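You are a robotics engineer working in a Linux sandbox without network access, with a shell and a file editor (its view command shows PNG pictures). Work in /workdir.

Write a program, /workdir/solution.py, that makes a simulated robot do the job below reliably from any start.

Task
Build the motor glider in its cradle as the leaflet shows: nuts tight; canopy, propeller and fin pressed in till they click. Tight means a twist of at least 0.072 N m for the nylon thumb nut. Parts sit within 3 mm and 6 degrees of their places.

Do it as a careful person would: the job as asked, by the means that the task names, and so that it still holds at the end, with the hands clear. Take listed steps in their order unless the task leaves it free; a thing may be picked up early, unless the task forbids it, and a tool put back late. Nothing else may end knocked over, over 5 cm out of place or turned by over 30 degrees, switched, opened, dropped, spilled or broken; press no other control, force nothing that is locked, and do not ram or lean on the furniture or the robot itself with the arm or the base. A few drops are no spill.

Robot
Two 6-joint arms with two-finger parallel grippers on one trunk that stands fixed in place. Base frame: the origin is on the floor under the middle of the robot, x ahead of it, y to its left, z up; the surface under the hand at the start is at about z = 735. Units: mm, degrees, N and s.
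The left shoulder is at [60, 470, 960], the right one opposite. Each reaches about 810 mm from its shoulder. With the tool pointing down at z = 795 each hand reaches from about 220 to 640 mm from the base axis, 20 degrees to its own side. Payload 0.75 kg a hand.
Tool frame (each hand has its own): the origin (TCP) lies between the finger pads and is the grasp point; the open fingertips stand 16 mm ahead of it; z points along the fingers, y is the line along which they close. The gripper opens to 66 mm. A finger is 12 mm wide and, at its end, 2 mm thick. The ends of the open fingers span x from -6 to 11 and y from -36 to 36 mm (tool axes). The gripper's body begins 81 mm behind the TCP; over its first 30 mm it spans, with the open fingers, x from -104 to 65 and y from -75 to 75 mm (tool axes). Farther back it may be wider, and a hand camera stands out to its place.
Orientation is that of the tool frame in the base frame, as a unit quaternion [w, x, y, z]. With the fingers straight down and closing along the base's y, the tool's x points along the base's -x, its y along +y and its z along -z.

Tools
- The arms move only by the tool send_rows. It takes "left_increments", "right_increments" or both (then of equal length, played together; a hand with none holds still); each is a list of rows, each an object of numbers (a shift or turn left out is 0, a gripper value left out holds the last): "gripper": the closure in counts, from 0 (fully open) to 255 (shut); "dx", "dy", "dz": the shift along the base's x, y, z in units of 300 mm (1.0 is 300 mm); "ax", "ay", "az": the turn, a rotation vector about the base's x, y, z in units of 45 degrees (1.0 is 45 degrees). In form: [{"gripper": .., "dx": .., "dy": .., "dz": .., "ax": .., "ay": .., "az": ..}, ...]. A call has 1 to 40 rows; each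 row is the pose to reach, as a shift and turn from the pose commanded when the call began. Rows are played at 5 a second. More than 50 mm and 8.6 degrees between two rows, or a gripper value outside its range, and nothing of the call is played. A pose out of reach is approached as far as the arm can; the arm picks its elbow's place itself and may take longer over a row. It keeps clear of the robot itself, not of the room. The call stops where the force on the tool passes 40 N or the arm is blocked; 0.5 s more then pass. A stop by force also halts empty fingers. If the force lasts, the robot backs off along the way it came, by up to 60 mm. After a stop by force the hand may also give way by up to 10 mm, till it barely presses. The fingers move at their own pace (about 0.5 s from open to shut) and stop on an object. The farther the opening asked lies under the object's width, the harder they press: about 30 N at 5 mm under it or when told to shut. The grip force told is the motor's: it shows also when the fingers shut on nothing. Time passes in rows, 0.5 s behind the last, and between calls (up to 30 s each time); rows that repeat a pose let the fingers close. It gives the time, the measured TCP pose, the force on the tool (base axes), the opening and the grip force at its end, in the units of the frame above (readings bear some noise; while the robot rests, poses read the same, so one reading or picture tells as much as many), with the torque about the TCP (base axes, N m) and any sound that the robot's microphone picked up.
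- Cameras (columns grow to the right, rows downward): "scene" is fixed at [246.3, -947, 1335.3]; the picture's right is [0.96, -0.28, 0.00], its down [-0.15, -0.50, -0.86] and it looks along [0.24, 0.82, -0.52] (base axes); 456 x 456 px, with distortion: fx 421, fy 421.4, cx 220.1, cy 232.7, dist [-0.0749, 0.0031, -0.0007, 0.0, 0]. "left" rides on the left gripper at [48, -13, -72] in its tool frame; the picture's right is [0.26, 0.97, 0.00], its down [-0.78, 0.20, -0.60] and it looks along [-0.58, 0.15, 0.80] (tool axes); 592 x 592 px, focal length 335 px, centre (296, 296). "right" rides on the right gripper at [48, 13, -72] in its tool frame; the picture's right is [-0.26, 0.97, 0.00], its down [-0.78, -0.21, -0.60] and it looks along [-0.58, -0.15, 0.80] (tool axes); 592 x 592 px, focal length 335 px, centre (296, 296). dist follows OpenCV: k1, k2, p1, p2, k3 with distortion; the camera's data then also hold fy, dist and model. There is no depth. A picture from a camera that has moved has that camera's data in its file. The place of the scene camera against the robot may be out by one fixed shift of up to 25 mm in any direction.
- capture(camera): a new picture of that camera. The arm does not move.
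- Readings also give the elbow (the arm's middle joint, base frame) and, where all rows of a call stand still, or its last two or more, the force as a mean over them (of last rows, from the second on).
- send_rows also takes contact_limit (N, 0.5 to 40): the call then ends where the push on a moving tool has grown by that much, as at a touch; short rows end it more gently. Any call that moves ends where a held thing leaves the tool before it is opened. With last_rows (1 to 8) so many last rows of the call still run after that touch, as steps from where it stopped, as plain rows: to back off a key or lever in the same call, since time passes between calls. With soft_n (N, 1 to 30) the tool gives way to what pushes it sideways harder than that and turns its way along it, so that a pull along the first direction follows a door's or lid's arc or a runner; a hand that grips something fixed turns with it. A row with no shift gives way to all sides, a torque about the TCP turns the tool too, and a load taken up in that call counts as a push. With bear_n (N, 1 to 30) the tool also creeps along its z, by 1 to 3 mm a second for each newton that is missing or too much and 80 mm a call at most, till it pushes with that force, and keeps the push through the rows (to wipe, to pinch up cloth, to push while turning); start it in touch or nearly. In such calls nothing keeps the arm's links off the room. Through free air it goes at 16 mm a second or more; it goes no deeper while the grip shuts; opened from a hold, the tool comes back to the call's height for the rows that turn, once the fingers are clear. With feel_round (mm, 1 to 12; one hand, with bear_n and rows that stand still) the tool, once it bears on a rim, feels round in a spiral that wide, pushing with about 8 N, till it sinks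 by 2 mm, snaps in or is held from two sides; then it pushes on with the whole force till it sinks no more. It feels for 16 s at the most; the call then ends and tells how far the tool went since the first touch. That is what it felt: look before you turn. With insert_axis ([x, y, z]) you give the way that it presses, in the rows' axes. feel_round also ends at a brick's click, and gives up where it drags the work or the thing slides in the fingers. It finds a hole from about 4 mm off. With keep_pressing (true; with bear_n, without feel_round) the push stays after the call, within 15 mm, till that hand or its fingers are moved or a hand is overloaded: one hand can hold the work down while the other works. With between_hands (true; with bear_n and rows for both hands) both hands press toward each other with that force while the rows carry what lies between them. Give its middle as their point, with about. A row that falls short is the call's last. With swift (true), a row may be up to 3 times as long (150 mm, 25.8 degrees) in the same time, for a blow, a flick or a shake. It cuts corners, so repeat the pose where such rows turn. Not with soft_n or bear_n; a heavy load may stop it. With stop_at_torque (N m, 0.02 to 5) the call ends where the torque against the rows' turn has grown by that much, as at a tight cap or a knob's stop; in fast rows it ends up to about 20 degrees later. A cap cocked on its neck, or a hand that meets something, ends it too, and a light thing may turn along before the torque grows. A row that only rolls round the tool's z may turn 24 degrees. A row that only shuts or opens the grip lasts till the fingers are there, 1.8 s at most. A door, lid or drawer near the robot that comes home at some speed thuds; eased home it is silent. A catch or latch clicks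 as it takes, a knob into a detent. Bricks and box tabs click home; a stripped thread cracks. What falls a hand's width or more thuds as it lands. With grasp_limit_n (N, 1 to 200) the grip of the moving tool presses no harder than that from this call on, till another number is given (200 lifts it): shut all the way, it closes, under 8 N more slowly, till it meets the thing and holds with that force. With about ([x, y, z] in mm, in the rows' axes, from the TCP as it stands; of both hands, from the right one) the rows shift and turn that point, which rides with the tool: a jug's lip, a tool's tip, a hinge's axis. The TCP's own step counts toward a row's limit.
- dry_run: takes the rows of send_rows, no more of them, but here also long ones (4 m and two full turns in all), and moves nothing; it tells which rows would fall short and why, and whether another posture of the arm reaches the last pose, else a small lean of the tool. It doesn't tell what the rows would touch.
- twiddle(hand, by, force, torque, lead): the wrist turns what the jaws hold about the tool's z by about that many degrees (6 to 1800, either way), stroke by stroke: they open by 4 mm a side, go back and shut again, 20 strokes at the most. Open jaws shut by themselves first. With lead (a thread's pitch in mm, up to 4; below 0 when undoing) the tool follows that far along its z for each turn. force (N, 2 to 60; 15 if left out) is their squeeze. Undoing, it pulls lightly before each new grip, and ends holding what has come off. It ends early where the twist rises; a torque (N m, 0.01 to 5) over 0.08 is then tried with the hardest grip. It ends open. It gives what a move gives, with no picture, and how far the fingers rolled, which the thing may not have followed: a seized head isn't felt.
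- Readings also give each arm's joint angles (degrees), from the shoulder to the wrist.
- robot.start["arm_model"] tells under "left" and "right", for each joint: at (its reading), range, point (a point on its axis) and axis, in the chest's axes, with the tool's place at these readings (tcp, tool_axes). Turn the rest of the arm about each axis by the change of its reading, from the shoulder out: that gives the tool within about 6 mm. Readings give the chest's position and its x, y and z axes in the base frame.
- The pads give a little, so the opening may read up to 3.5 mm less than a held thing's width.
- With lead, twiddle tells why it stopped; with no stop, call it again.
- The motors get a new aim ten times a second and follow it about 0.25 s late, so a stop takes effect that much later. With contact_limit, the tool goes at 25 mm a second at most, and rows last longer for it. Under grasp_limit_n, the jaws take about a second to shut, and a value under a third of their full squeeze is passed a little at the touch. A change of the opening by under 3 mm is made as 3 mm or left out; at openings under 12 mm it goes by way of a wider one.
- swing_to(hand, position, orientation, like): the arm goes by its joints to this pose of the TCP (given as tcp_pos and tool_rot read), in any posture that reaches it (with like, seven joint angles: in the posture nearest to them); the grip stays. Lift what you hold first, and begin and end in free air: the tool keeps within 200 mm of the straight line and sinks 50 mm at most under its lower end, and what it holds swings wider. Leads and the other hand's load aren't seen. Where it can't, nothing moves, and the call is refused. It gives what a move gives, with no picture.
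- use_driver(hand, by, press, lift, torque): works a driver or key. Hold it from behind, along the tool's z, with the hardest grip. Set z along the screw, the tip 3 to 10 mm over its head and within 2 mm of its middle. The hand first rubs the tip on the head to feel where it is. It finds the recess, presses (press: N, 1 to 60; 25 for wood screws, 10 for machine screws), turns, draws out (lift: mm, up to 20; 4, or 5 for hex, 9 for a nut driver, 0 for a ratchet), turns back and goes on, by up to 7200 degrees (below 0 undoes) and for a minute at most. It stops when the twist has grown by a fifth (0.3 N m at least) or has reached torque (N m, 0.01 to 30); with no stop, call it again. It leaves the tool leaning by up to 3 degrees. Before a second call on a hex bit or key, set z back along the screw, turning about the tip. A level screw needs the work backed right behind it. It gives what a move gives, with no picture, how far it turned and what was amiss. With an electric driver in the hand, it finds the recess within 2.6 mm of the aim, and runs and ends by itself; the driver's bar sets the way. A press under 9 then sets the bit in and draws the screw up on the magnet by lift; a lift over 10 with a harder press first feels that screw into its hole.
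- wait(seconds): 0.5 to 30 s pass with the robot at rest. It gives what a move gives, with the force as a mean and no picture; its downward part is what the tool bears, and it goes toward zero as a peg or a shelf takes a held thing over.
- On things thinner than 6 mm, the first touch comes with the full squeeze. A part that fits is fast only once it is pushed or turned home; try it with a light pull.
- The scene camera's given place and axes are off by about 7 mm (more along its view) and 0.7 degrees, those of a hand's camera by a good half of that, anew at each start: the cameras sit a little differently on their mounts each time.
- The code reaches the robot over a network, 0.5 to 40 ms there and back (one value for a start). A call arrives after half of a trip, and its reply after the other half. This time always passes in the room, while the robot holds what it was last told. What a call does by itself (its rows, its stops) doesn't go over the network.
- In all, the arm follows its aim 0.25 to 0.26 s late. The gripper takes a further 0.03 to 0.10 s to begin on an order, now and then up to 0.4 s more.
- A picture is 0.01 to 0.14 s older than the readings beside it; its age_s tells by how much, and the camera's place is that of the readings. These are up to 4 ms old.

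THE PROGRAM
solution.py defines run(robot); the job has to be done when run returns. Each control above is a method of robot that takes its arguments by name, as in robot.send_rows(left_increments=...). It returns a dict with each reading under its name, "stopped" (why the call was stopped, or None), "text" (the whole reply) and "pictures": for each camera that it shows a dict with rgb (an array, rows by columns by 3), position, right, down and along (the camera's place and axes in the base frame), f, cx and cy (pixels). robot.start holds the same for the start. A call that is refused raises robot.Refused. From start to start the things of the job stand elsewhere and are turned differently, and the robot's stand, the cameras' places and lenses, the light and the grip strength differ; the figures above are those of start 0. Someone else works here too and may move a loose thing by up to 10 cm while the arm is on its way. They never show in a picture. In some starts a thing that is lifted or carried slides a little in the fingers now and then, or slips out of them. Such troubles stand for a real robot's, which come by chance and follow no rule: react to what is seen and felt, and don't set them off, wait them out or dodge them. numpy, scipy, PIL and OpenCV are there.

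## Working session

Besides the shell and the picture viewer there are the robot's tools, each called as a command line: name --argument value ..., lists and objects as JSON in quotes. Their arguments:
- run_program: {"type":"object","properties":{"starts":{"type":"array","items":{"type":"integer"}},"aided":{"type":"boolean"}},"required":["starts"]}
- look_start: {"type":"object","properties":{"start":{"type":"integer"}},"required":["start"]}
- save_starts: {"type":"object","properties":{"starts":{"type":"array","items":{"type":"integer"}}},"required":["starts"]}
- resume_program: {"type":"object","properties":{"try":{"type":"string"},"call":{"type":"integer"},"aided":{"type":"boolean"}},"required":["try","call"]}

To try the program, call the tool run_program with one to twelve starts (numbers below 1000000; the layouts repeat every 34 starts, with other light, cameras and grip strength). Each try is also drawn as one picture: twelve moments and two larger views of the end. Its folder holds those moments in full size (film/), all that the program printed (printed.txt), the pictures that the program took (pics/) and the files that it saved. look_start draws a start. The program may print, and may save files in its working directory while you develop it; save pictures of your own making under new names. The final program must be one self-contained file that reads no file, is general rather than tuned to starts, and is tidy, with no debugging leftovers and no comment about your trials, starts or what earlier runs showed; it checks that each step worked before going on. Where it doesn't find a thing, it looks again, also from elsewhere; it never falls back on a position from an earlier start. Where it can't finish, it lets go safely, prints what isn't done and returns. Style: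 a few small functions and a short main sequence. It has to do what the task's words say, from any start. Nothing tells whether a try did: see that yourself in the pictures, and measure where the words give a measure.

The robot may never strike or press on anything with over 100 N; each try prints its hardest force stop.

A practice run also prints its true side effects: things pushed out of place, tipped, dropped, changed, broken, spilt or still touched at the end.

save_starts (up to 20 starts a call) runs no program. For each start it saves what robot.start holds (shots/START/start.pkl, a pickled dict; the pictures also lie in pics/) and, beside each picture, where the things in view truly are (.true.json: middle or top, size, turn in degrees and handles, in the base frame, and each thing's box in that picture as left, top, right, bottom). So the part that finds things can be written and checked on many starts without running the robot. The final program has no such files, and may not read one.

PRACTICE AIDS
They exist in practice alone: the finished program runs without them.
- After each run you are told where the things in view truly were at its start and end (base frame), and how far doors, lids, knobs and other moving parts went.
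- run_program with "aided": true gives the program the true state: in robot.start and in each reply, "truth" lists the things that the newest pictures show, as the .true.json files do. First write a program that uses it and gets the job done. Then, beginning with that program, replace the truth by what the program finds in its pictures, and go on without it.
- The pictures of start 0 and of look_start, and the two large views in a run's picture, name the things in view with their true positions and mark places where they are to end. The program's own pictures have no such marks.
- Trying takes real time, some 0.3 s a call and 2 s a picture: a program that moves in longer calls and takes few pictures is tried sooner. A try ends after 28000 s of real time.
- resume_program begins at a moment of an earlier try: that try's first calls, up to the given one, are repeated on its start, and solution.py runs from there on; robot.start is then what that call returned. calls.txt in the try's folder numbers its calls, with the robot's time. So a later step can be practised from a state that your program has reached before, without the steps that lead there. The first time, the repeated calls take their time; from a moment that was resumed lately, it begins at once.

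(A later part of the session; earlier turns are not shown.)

View /workdir/pics/m.png

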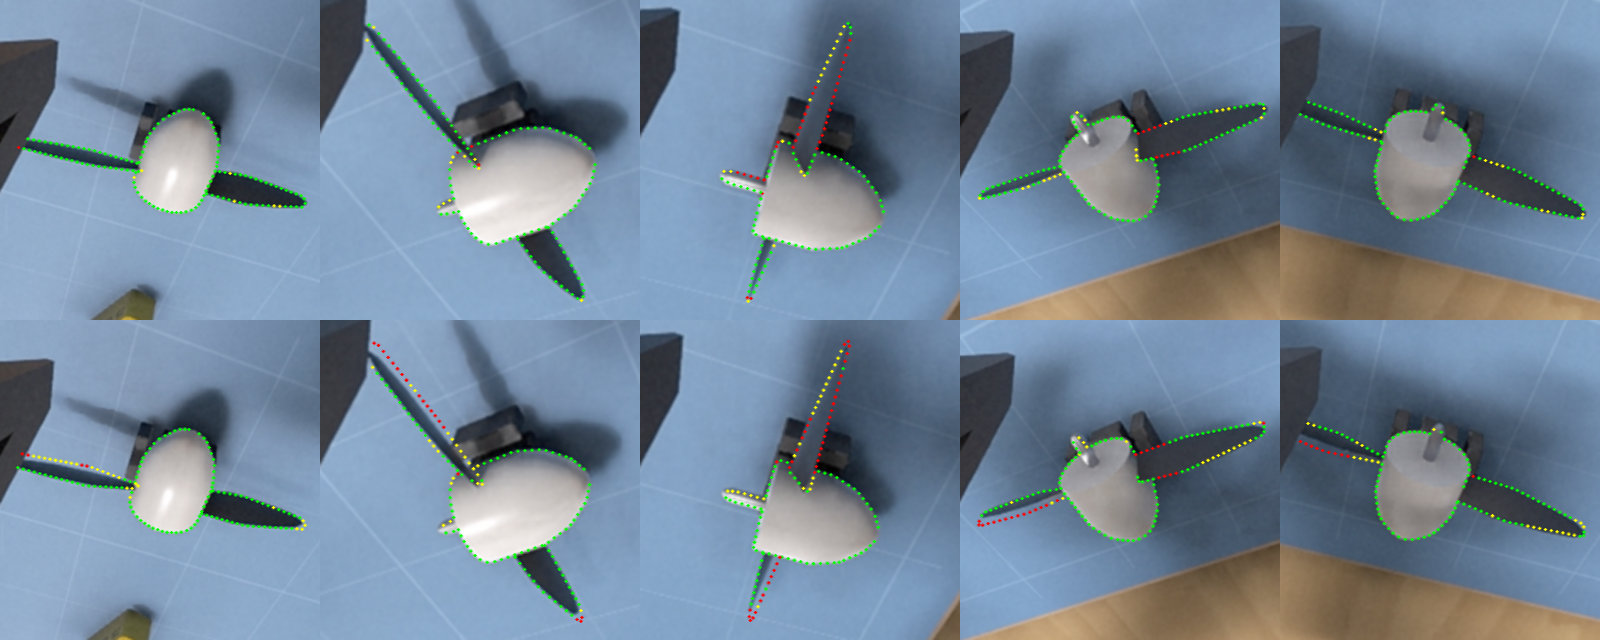

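```bash
cd /workdir; ls; ls src dev runs; wc -l src/*; cat src/a_geom.py
```

```text
dev
pics
runs
shots
solution.py
src
start0
dev:
C006.pkl
G006.pkl
arm0.py
ba.py
base0.py
cal_f.py
cal_fus.py
cal_parts.py
col.py
dv.py
em.py
em2.py
fr.py
fr2.py
ft.py
grid0.py
kin.py
ld.py
m7.py
meas.py
mkviews.py
mont.py
sag.py
t_grid.py
zoom.py

runs:
003_start9
004_start0
005_start0
006_start0
007_start2
007_start6
007_start7
008_start3

src:
a_geom.py
b_model.py
c_view.py
  194 src/a_geom.py
  103 src/b_model.py
  181 src/c_view.py
  478 total
"""Builds the motor glider in its cradle.

All places are in the board's frame: the origin is the middle of the board's top, x points away from the robot, y toward
the glider's nose and z up. Units are mm, degrees and N. The hand cameras find their own place from the board's grid,
which calibrates each arm as it works; parts are measured by fitting their outlines to the pictures.
"""
import itertools

import cv2
import numpy as np
from numpy.linalg import inv, norm
from scipy.spatial import ConvexHull

X, Y, Z = np.eye(3)


class Trouble(Exception):
    """A step did not work out."""


# ---------------------------------------------------------------- geometry

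def rot(vector):
    """Rotation matrix of a rotation vector in degrees."""
    return cv2.Rodrigues(np.radians(np.asarray(vector, float)))[0]


def rotvec(matrix):
    return np.degrees(cv2.Rodrigues(np.ascontiguousarray(matrix[:3, :3]))[0].ravel())


def pose(place=(0, 0, 0), turn=(0, 0, 0)):
    """4 x 4 pose from a place and a rotation vector or matrix."""
    result = np.eye(4)
    result[:3, :3] = turn if np.ndim(turn) == 2 else rot(turn)
    result[:3, 3] = place
    return result


def apply(frame, points):
    return np.asarray(points, float) @ frame[:3, :3].T + frame[:3, 3]


def moved(frame, step, about=None):
    """The frame shifted by step[:3] and turned by step[3:] (if given) about a point, both in the outer axes."""
    about = frame[:3, 3] if about is None else np.asarray(about, float)
    turn = rot(step[3:]) if len(step) > 3 else np.eye(3)
    return pose(about + step[:3] + turn @ (frame[:3, 3] - about), turn @ frame[:3, :3])


def between(start, end, about=None):
    """The step with which moved() takes start to end."""
    about = start[:3, 3] if about is None else np.asarray(about, float)
    change = end @ inv(start)
    return np.r_[apply(change, about) - about, rotvec(change)]


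def unit(vectors):
    return vectors / np.maximum(norm(vectors, axis=-1, keepdims=True), 1e-12)


def heading(frame):
    return np.degrees(np.arctan2(frame[1, 0], frame[0, 0]))


def angle(a, b):
    return np.degrees(np.arccos(np.clip(unit(a) @ unit(b), -1, 1)))


class Solid:
    """A convex body. Its tint tells how its colour stands out from what is round it (None: its outline isn't used)."""

    def __init__(self, points, tint=None):
        hull = ConvexHull(np.asarray(points, float))
        normals = hull.equations[:, :3]
        pairs = [(i, j) for i, row in enumerate(hull.neighbors) for j in row if j > i and normals[i] @ normals[j] < 0.999999]
        self.tint = tint
        self.points = hull.points[hull.vertices]
        self.faces = hull.points[hull.simplices]
        walls = np.c_[np.r_[np.eye(3), -np.eye(3)], np.r_[-hull.max_bound, hull.min_bound]]
        self.planes = np.unique(np.r_[hull.equations, walls].round(5), axis=0)
        self.ends = np.array([hull.points[np.intersect1d(*hull.simplices[list(pair)])] for pair in pairs])
        self.sides = normals[np.array(pairs)]
        self.middle = (self.points.min(0) + self.points.max(0)) / 2
        self.radius = norm(self.points - self.middle, axis=1).max()

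    def hit(self, eye, rays):
        """How far along each unit ray from the eye the body begins (inf where the ray misses it)."""
        result = np.full(len(rays), np.inf)
        near = norm(np.cross(rays, self.middle - eye), axis=1) < self.radius
        slope = rays[near] @ self.planes[:, :3].T + 1e-12
        reach = -(self.planes[:, :3] @ eye + self.planes[:, 3]) / slope
        enter, leave = np.where(slope < 0, reach, 0).max(1), np.where(slope > 0, reach, np.inf).min(1)
        result[near] = np.where(enter < leave, enter, np.inf)
        return result

    def distance(self, points):
        """A lower bound of each point's distance from the body, negative inside."""
        return (points @ self.planes[:, :3].T + self.planes[:, 3]).max(1)

    def outline(self, eye):
        """The edges that bound the body as seen from the eye, each running with the body on its left."""
        facing = np.einsum('ijk,ik->ij', self.sides, eye - self.ends[:, 0]) > 0
        ends = self.ends[facing[:, 0] != facing[:, 1]]
        left = np.cross(ends[:, 1] - ends[:, 0], self.points.mean(0) - ends[:, 0])
        return np.where((np.sum(left * (eye - ends[:, 0]), 1) > 0)[:, None, None], ends, ends[:, ::-1])


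class Mark:
    """A flat patch or opening on a surface; its corners run anticlockwise as seen from outside."""

    def __init__(self, corners, tint, sides=None):
        corners = np.asarray(corners, float)
        self.corners, self.tint, self.sides = corners, tint, sides
        self.normal = unit(np.cross(corners, np.roll(corners, -1, 0)).sum(0))
        self.ends = np.stack([corners, np.roll(corners, -1, 0)], 1)[slice(None) if sides is None else list(sides)]

    def at(self, frame):
        return Mark(apply(frame, self.corners), self.tint, self.sides)

    def outline(self, eye):
        return self.ends[unit(eye - self.ends.mean(1)) @ self.normal > 0.15]


class Shape:
    """Solids and marks in one frame."""

    def __init__(self, solids, marks=()):
        self.solids, self.marks = list(solids), list(marks)
        self.points = np.vstack([solid.points for solid in self.solids])
        self.low, self.high = self.points.min(0), self.points.max(0)
        self.middle = (self.low + self.high) / 2

    def cloud(self, spacing):
        """Points all over the solids' surfaces."""
        patches = [self.points]
        for face in np.vstack([solid.faces for solid in self.solids]):
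            count = int(norm(face - np.roll(face, 1, 0), axis=1).max() / spacing) + 1
            a, b = np.triu_indices(count + 1)
            patches.append(np.c_[a, b - a, count - b] @ face / count)
        points = np.vstack(patches)
        return np.r_[self.points, points[np.unique((points / spacing).round(), axis=0, return_index=True)[1]]]

    def distance(self, points, slack):
        """The least room between the shape and points with a slack round each; more than 25 mm is told as 25."""
        near = np.all((points > self.low - 30) & (points < self.high + 30), 1)
        points, slack = points[near], slack[near]
        return min((solid.distance(points) - slack).min(initial=25.0) for solid in self.solids) if near.any() else 25.0


def spread(*deviations):
    return np.diag(np.square(np.array(deviations, float)))


def turned(covariance, frame):
    """A covariance of steps along the frame's own axes, for steps along the outer ones."""
    axes = np.kron(np.eye(2), frame[:3, :3])
    return axes @ covariance @ axes.T


def corners(xs, ys, zs):
    return np.array(list(itertools.product(xs, ys, zs)), float)


def bevelled(length, width, height, bevel):
    """Corners of a box that stands on the origin, with its edges cut back."""
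    half = np.array([length, width, height]) / 2
    return np.vstack([corners(*[(-s, s) for s in half - bevel * (1 - axis)]) for axis in np.eye(3)]) + half * Z


def ring(radius, x, y, z, count=20):
    turns = np.arange(count) * 2 * np.pi / count
    return np.c_[x + radius * np.cos(turns), y + radius * np.sin(turns), np.full(count, z)]


def rectangle(x, y, z, size_x, size_y):
    return np.array([(-1, -1, 0), (1, -1, 0), (1, 1, 0), (-1, 1, 0)]) * (size_x / 2, size_y / 2, 0) + (x, y, z)


def mirrored(points, axis):
    points = np.asarray(points, float)
    return np.vstack([points, points * (1 - 2 * axis)])


def lathe(profile, count):
    """Points of a body turned about y, from (y, radius) pairs."""
    return np.vstack([ring(radius, 0, 0, y, count) for y, radius in profile])[:, [0, 2, 1]]


def oval(y, half_width, low, high, roundness, turns):
    """A cross-section between a box (roundness 0) and an ellipse (1), at the given angles."""
    sides = np.c_[np.cos(np.radians(turns)), np.sin(np.radians(turns))].round(9)
    across, up = (np.sign(sides) * np.abs(sides) ** roundness).T
    return np.c_[half_width * across, np.full(len(up), y), (high + low + (high - low) * up) / 2]
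```

```bash
cd /workdir; cat src/b_model.py; cat src/c_view.py
```

```text
from a_geom import *  #DEV


# ---------------------------------------------------------------- the kit and the hand
# Each part is drawn as it sits in the finished glider: y toward the nose, z up.

DARK, WHITE, PALE = (-0.33, -0.33, -0.33), (0.8, 0.3, -0.1), (1.0, 0.0, -0.6)
RED, YELLOW, BLUE, ORANGE = (1.0, -0.7, -0.5), (0.6, 0.4, -1.0), (-0.7, -0.5, 0.4), (1.0, -0.2, -0.8)
BOARD_HALF, BOARD_THICKNESS = np.array([195.0, 450.0]), 12.0
GRID = (np.array([-172.27, -123.05, -73.89, -24.84, 24.79, 73.93, 123.11, 172.23]),
        np.array([-422.16, -372.39, -322.61, -272.72, -223.09, -174.15, -124.38, -74.62, -24.89,
                  24.98, 74.73, 124.45, 174.16, 223.79, 272.82, 322.55, 372.27, 422.07]))
DECK, STUDS, STUD_TOP, WING_TOP = 64.0, (50.0, 6.0), 100.0, 89.0
PINCH = np.array([4.2, 0.0, 14.6])


def cylinder(radius, y, low, high, tint=None, count=10):
    return Solid(np.r_[ring(radius, 0, y, low, count), ring(radius, 0, y, high, count)], tint)


def fuselage_shape():
    stations = [(170, 22, 38), (-20, 22.1, 38), (-142.4, 11.1, 44), (-207, 9.1, 46)]
    sections = [np.r_[corners((-w, w), [y], (DECK, keel + 8)), corners((8 - w, w - 8), [y], [keel])] for y, w, keel in stations]
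    turns = np.arange(0, 360, 22.5)
    nose = np.r_[oval(170, 21.1, 37, 71.3, 0.35, turns), oval(185, 20.2, 37.2, 72.7, 0.8, turns), oval(200, 13.5, 42.5, 69.5, 1, turns)]
    saddle = np.r_[corners((-22, 22), (76.6, -22), [DECK]), corners((-20, 20), (76.6, -5), [80])]
    solids = [Solid(np.r_[a, b]) for a, b in zip(sections, sections[1:])] + [Solid(nose, RED), Solid(saddle)]
    solids += [cylinder(2, y, 80, STUD_TOP) for y in STUDS] + [cylinder(2, y, DECK, 68) for y in (-153, -199)]
    rear = [(side * w, y, DECK) for side in (-1, 1) for y, w, _ in stations[1:][::-side]]
    marks = [Mark(rectangle(0, 123.5, DECK, 44.1, 93), WHITE, (1, 2, 3)), Mark(rear, WHITE, range(5))]
    pockets = [(136, 17, 45), (96, 15, 23), (-39, 11.9, 22.9), (-71, 11.9, 22.9), (-176, 5.6, 26.8)]
    marks += [Mark(rectangle(0, y, DECK, width, length), DARK) for y, width, length in pockets]
    return Shape(solids, marks + [Mark(oval(200, 3.2, 52.8, 59.2, 1, -turns), (-1.0, 0.5, 0.5))])


def board_shape():
    """The board with the cradle and the stands of the propeller and the fin."""
    blocks = [((-195, 195), (-450, 450), (-BOARD_THICKNESS, 0)), ((-19, 49), (140, 160), (0, 56)), ((-19, 49), (-10, 10), (0, 56)),
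              ((-5, 35), (-208, -188), (0, 54)), ((-5, 35), (-220, -208), (0, 62)), ((-15, 19), (369, 389), (0, 10)),
              ((89, 111), (-397, -373), (0, 10))]
    return Shape([Solid(corners(*block)) for block in blocks])


def canopy_shape():
    arches = [(46, 20.7, 10.4), (33.3, 21.5, 18.9), (5.7, 21.5, 25.3), (-25.4, 21.5, 24.3), (-46, 21.2, 18)]
    return Shape([Solid(np.vstack([oval(y, w, -h, h, 0.75, np.arange(0, 181, 15)) for y, w, h in arches]), DARK)])


def propeller_shape():
    blade = np.array([(x, 6.1 + side * sweep + skin, side * chord) for x, sweep, chord in ((12, -1.9, 3.8), (29, -1.7, 5.6), (53, -0.25, 2.2))
                      for side in (-1, 1) for skin in (-0.5, 0.5)])
    spinner = lathe([(0, 13), (16.3, 13), (24, 10.7), (30.1, 6.1), (33, 1.5)], 16)
    return Shape([Solid(spinner, WHITE), Solid(lathe([(0, 2), (-9, 2), (-12, 0.8)], 8)), Solid(blade, DARK), Solid(blade * (-1, 1, -1), DARK)])


def tailplane_shape():
    outline = mirrored([(12, 30.1), (79.7, 8.1), (85.9, -2.1), (85.9, -23.9), (77.5, -29)], X[:2])
    marks = [Mark(rectangle(0, 0, 5, 5.6, 26.8), DARK), Mark(rectangle(0, -8, 5, 124.2, 34), (0.0, 0.6, 0.4), (1, 3))]
    return Shape([Solid([(x, y, z) for x, y in outline for z in (0, 5)], PALE)], marks + [Mark(ring(2.25, 0, y, 5, 10), DARK) for y in (-23, 23)])


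def fin_shape():
    outline = [(29.7, 16), (-5.4, 77.9), (-12.1, 83.7), (-29.8, 83.7), (-36, 77.6), (-31.9, 16)]
    return Shape([Solid([(x, y, z) for y, z in outline for x in (-2.5, 2.5)], RED), Solid(corners((-2.5, 2.5), (-13, 13), (0, 16)), RED)])


def wing_shape():
    half = np.array([(16, 40.1, 2.2), (16, 33.8, 7.5), (16, 16.6, 9.5), (16, -38.2, 1.2), (16, 32.3, 0),
                     (218.7, 32.8, 15.5), (218.7, 28.5, 19.7), (218.7, 16.7, 21), (218.7, -21, 14.8), (218.7, 27.4, 14.9),
                     (231, 27.2, 16.8), (231, 15.7, 18.4), (231, -11.1, 14.6)])
    marks = [Mark(ring(2.4, 0, y, 9, 10), DARK) for y in (-22, 22)] + [Mark([(-7, 30, 9), (7, 30, 9), (0, 38, 9)], RED)]
    return Shape([Solid(corners((-16, 16), (-38, 40), (0, 9)), PALE), Solid(half, PALE), Solid(half * (-1, 1, 1), PALE)], marks)


def servo_shape():
    return Shape([Solid(bevelled(11, 22, 20, 1.3), BLUE), cylinder(4.5, -5, 20, 24), Solid(corners((-9, 9), (-7.2, -2.8), (24.3, 25.7)), WHITE)])


def nut_shape():
    body = np.vstack([ring(radius, 0, 0, z) for radius, z in ((6.7, 0), (7.75, 1), (7.75, 11), (6.7, 12))])
    return Shape([Solid(body, ORANGE)], [Mark(ring(2.2, 0, 0, z, 10)[::way], (-1.0, 0.0, 0.3)) for z, way in ((12, 1), (0, -1))])


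FUSELAGE, WING = fuselage_shape(), wing_shape()
FUSELAGE_HOME, WING_HOME = pose((15, 0, 0)), pose((-114, 0, 12), (0, 0, 90))
LANDMARKS = Shape([Solid(apply(home, solid.points), solid.tint) for shape, home in ((FUSELAGE, FUSELAGE_HOME), (WING, WING_HOME)) for solid in shape.solids],
                  [Mark(rectangle(0, 0, 0, 384, 894), (-1.0, -0.1, 0.9))] + [mark.at(FUSELAGE_HOME) for mark in FUSELAGE.marks[:2]])
FINGER = (np.array([(-0.8, 0, 15), (-0.8, 1.6, 15), (9.2, 0, 14.3), (9.2, 1.6, 14.3),
                    (-19.1, 5, -36.9), (-19.1, 25.2, -36.9), (20, 5, -39.6), (20, 25.2, -39.6)]),
          np.r_[corners((-21, 19), (5, 26), [-33]), corners((-27, 25), (5, 27), (-41, -55)), corners((-22, 19), (6, 27), [-81])])
PALM = Shape([Solid(corners(*block)) for block in (((-24, 24), (-75, 75), (-115, -81)), ((24, 66), (-27, 27), (-95, -66)),
                                                   ((-104, -24), (-30, 30), (-150, -88)), ((-32, 32), (-36, 36), (-230, -115)))])
FINGER_CLOUD, PALM_CLOUD = np.r_[Shape([Solid(FINGER[0])]).cloud(2.5), Shape([Solid(FINGER[1])]).cloud(6)], PALM.cloud(8)


def fingers(gap):
    return Shape([Solid((piece + gap / 2 * Y) * (1, side, 1), tint) for side in (-1, 1) for piece, tint in zip(FINGER, (DARK, None))])


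def hand_cloud(gap):
    """Points over the hand in the tool's frame, and the room that each needs beyond the fingertips'."""
    points = np.r_[mirrored(FINGER_CLOUD + gap / 2 * Y, Y), PALM_CLOUD]
    return points, np.clip(-points[:, 2] / 12, 0, 6)
from b_model import *  #DEV


# ---------------------------------------------------------------- pictures

class View:
    """A picture with the pose of its camera and the things that may hide others in it."""

    def __init__(self, picture, camera):
        self.rgb = cv2.GaussianBlur(picture['rgb'].astype('f4'), (0, 0), 0.7)
        self.focal, self.centre = picture['f'], np.array([picture['cx'], picture['cy']]) - 0.5
        self.size = self.rgb.shape[0]
        self.camera = camera

    def project(self, points):
        local = apply(inv(self.camera), points)
        return local[..., :2] / np.maximum(local[..., 2:], 1.0) * self.focal + self.centre

    def rays(self, pixels):
        return unit(np.c_[(pixels - self.centre) / self.focal, np.ones(len(pixels))]) @ self.camera[:3, :3].T

    def on_level(self, pixels, height):
        rays = self.rays(np.atleast_2d(pixels))
        return self.camera[:3, 3] + rays * ((height - self.camera[2, 3]) / np.minimum(rays[:, 2:], -1e-3))

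    def inside(self, pixels, margin):
        return np.all((pixels > margin) & (pixels < self.size - 1 - margin), -1)

    def colours(self, pixels):
        return cv2.remap(self.rgb, pixels.astype('f4'), None, cv2.INTER_LINEAR, borderMode=cv2.BORDER_REPLICATE)

    def depths(self, pixels, shape, frame):
        """For each solid of the shape, how far away it is behind each pixel."""
        eye, rays = apply(inv(frame), self.camera[:3, 3]), self.rays(pixels) @ frame[:3, :3]
        return np.array([solid.hit(eye, rays) for solid in shape.solids])

    def across(self, points, tangents):
        """Pixels of edge points, and the unit steps in the picture that lead outward across the edge."""
        pixels = self.project(points)
        along = unit(self.project(points + 0.1 * tangents) - pixels)
        return pixels, np.c_[-along[:, 1], along[:, 0]]

    def samples(self, shape, frame, others, spacing=4.0):
        """Points on the shape's edges that are in plain sight, in its own frame, with their tangents and tints."""
        eye, found = apply(inv(frame), self.camera[:3, 3]), [np.zeros((0, 11))]
        for index, item in enumerate(shape.solids + shape.marks):
            for a, b in item.outline(eye) if item.tint is not None else ():
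                count = int(min(norm(np.subtract(*self.project(apply(frame, (a, b))))) / spacing + 0.6, 150))
                shares = (np.arange(count)[:, None] + 0.5) / max(count, 1)
                found.append(np.c_[a + shares * (b - a), np.tile(np.r_[unit(b - a), item.tint, index, norm(b - a)], (count, 1))])
        found = np.vstack(found)
        found = found[self.inside(self.project(apply(frame, found[:, :3])), 4) & (apply(inv(self.camera) @ frame, found[:, :3])[:, 2] > 5)]
        pixels, outward = self.across(apply(frame, found[:, :3]), found[:, 3:6] @ frame[:3, :3].T)
        away, owner = norm(found[:, :3] - eye, axis=1), found[:, 9].astype(int)
        keep = self.depths(pixels, shape, frame).min(0) > away - 1.5
        beyond = self.depths(pixels + 2 * outward, shape, frame)
        for index, solid in enumerate(shape.solids):
            alike = [i for i, other in enumerate(shape.solids) if other.tint == solid.tint or other.tint is None]
            keep &= (owner != index) | np.isinf(beyond[alike].min(0))
        for (other, place), side in itertools.product(others, (-3, 3)):
            keep &= self.depths(pixels + side * outward, other, place).min(0) > away - 0.5
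        return found[keep, :3], found[keep, 3:6], found[keep, 6:9]

    def edges(self, pixels, outward, tints, reach):
        """Along each outward step, where the best edge of the right tint lies (nan where there is none)."""
        steps, along = np.arange(-reach - 3, reach + 3.1, 0.5), outward[:, ::-1] * (1, -1)
        lines = pixels[:, None] + steps[:, None] * outward[:, None]
        colours = sum(self.colours(lines + side * along[:, None]) for side in (-1.2, 0, 1.2)) / 3
        logs = np.log(colours + 12)
        contrast = np.einsum('ijk,ik->ij', logs[:, 2:-10] - logs[:, 10:-2], tints)
        slope = norm(colours[:, 6:-4] - colours[:, 4:-6], axis=2)
        before, here, after = slope[:, :-2], slope[:, 1:-1], slope[:, 2:]
        offsets = steps[6:-6]
        score = np.where((here >= before) & (here > after) & (here > 4) & (contrast > 0.1), np.minimum(contrast, 0.7), 0)
        score *= np.exp(-(offsets / reach) ** 2)
        rows, best = np.arange(len(pixels)), score.argmax(1)
        before, here, after = before[rows, best], here[rows, best], after[rows, best]
        exact = offsets[best] + 0.25 * (after - before) / np.maximum(2 * here - before - after, 1e-6)
        return np.where(score[rows, best] > 0, exact, np.nan)

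    def fit(self, shape, frame, doubt, others=(), reaches=(8, 4, 2), about=None):
        """Moves a shape from a guessed pose until its edges lie on the picture's.

        doubt is the guess's covariance for a step about the given point. Returns the pose, its covariance, the number
        of edge points that agree and the number that should be in sight.
        """
        about, guess = frame[:3, 3] if about is None else about, frame
        prior = weight = inv(doubt)
        agree = np.zeros(0, bool)
        for reach in reaches:
            points, tangents, tints = self.samples(shape, frame, others)
            if len(points) < 6:
                return guess, doubt, 0, len(points)
            pixels, outward = self.across(apply(frame, points), tangents @ frame[:3, :3].T)
            offsets = self.edges(pixels, outward, tints, reach)
            seen = np.isfinite(offsets)
            targets = pixels + outward * np.nan_to_num(offsets)[:, None]
            for scale in np.maximum(reach * np.array([1, 0.5, 0.35, 0.25]), 0.6):
                world, done = apply(frame, points), between(guess, frame, about)
                pixels, local = self.project(world), apply(inv(self.camera), world)
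                miss = np.sum((pixels - targets) * outward, 1)
                pull = np.c_[outward, -np.sum(outward * local[:, :2], 1) / local[:, 2]] * self.focal / local[:, 2:] @ self.camera[:3, :3].T
                slopes = np.c_[pull, np.radians(np.cross(world - about - done[:3], pull))]
                trust = seen / (1 + (miss / scale) ** 2) ** 2 / max(reach / 2, 1) ** 2
                weight = slopes.T @ (slopes * trust[:, None]) + prior
                frame = moved(frame, -np.linalg.solve(weight, slopes.T @ (trust * miss) + prior @ done), about + done[:3])
            agree = seen & (np.abs(miss) < 1.2)
        return frame, inv(weight), int(agree.sum()), len(agree)

    def board_mask(self):
        red, green, blue = np.moveaxis(cv2.GaussianBlur(self.rgb, (0, 0), 1.0) + 2, 2, 0)
        return (blue > 1.25 * red) & (blue < 3.4 * red) & (green > 1.1 * red) & (blue > 1.08 * green) & (blue < 1.85 * green) & (blue > 40)

    def grid_lines(self):
        """Pixels on the middle of the board's thin pale lines, and the lines' directions there."""
        mask = cv2.erode(self.board_mask().astype('u1'), np.ones((9, 9), 'u1')) > 0
        if mask.sum() < 500:
            return np.zeros((0, 2)), np.zeros((0, 2))
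        smooth = cv2.GaussianBlur(np.log(self.rgb[..., 0] + self.rgb[..., 1] + 10), (0, 0), 1.2)
        dx, dy = cv2.Sobel(smooth, -1, 1, 0) / 8, cv2.Sobel(smooth, -1, 0, 1) / 8
        xx, xy, yy = [cv2.GaussianBlur(cv2.Sobel(a, -1, i, 1 - i) / 8, (0, 0), 0.6) for a, i in ((dx, 1), (dx, 0), (dy, 0))]
        strength = np.hypot((xx - yy) / 2, xy)
        crest = np.maximum(strength - (xx + yy) / 2, 0) * mask
        cos2, sin2, total = [cv2.GaussianBlur(a * crest, (0, 0), 3) for a in ((yy - xx) / 2, -xy, strength)]
        nx, ny = np.cos(np.arctan2(sin2, cos2) / 2), np.sin(np.arctan2(sin2, cos2) / 2)
        bend = xx * nx * nx + 2 * xy * nx * ny + yy * ny * ny
        shift = -(dx * nx + dy * ny) / np.minimum(bend, -1e-6)
        on = mask & (bend < -3.5 * np.median(np.abs(bend[mask]))) & (np.abs(shift) < 0.55) & (np.hypot(cos2, sin2) > 0.7 * total)
        _, labels, boxes, _ = cv2.connectedComponentsWithStats(cv2.dilate(on.astype('u1'), np.ones((3, 3), 'u1')))
        on &= (np.hypot(boxes[:, 2], boxes[:, 3]) > 14)[labels]
        return np.argwhere(on)[:, ::-1] + shift[on][:, None] * np.c_[nx[on], ny[on]], np.c_[-ny[on], nx[on]]

    def find_board(self, doubt, hand):
        """Corrects a camera pose that is far off by the outlines of the board and the big things on it.

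        Returns the pose's covariance, or None where they don't fit.
        """
        sparse = np.argwhere(np.ones((self.size // 10,) * 2))[:, ::-1] * 10
        sparse = sparse[(self.rays(sparse)[:, 2] < -0.4) & (self.rgb[sparse[:, 1], sparse[:, 0]].max(1) > 60)]
        votes, spots = np.where(self.board_mask()[sparse[:, 1], sparse[:, 0]], 1, -0.5), self.on_level(sparse, 0)
        shifts, eye, tries = np.arange(-250, 251, 5), self.camera[:3, 3], []
        for turn in range(-12, 13, 4):
            turned_spots = (spots - eye) @ rot(turn * Z).T + eye
            on_x, on_y = [1.0 * (np.abs(turned_spots[:, i] + shifts[:, None]) < BOARD_HALF[i]) for i in (0, 1)]
            scores = on_x * votes @ on_y.T
            i, j = np.unravel_index(scores.argmax(), scores.shape)
            tries.append((scores[i, j], np.array([shifts[i], shifts[j], 0, 0, 0, turn])))
        fits, step = [], max(tries, key=lambda entry: entry[0])[1]
        below = apply(inv(moved(self.camera, step)), np.r_[eye[:2] + step[:2], 0])
        for tilt in ((0, 0), (3, 3), (3, -3), (-3, 3), (-3, -3)):
            camera = moved(self.camera, step)
            camera = moved(camera, np.r_[0, 0, 0, tilt, 0], apply(camera, below))
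            frame, sure, agree, expected = self.fit(LANDMARKS, self.camera @ inv(camera), doubt, [hand], (32, 20, 12, 6, 3, 2), eye)
            fits.append((agree, expected, frame, sure))
        agree, expected, frame, sure = max(fits, key=lambda entry: entry[0])
        self.camera = inv(frame) @ self.camera
        return 4 * sure + spread(1, 1, 1, 0.2, 0.2, 0.2) if agree > max(150, 0.55 * expected) else None

    def fit_grid(self, doubt):
        """Refines the camera's pose from the grid; returns the weight of that measurement, or None if there is none."""
        pixels, directions = self.grid_lines()
        steep = self.rays(pixels)[:, 2] < -0.3
        pixels, directions, guess = pixels[steep], directions[steep], self.camera
        if len(pixels) < 100:
            return None
        planes = unit(np.cross(self.rays(pixels), self.rays(pixels + directions)))
        axes = (np.abs(planes[:, 1]) < np.abs(planes[:, 0])).astype(int)
        straight = np.abs(planes[np.arange(len(axes)), axes]) < 0.12
        pixels, along = pixels[straight], np.eye(3)[axes[straight]]
        for scale in (8, 5, 3, 2, 1, 1, 0.6, 0.6):
            rays, spots = self.rays(pixels), self.on_level(pixels, 0)
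            for i, lines in enumerate(GRID):
                spots[:, i] = np.where(along[:, i], spots[:, i], lines[np.abs(spots[:, i, None] - lines).argmin(1)])
            planes = np.cross(spots - self.camera[:3, 3], along)
            gain = self.focal / norm((planes @ self.camera[:3, :3])[:, :2], axis=1) / (rays @ self.camera[:3, 2])
            miss = gain * np.sum(planes * rays, 1)
            slopes = gain[:, None] * np.c_[np.cross(rays, along), np.radians(np.cross(rays, planes))]
            weighted = slopes.T / (1 + (miss / scale) ** 2) ** 2 / 4
            self.camera = moved(self.camera, -np.linalg.solve(weighted @ slopes + inv(doubt) / 4, weighted @ miss + inv(doubt) / 4 @ between(guess, self.camera)))
        agree = np.abs(miss) < 1.2
        return weighted @ slopes + inv(doubt) / 4 if agree.sum() > 80 and agree.mean() > 0.6 else None
```

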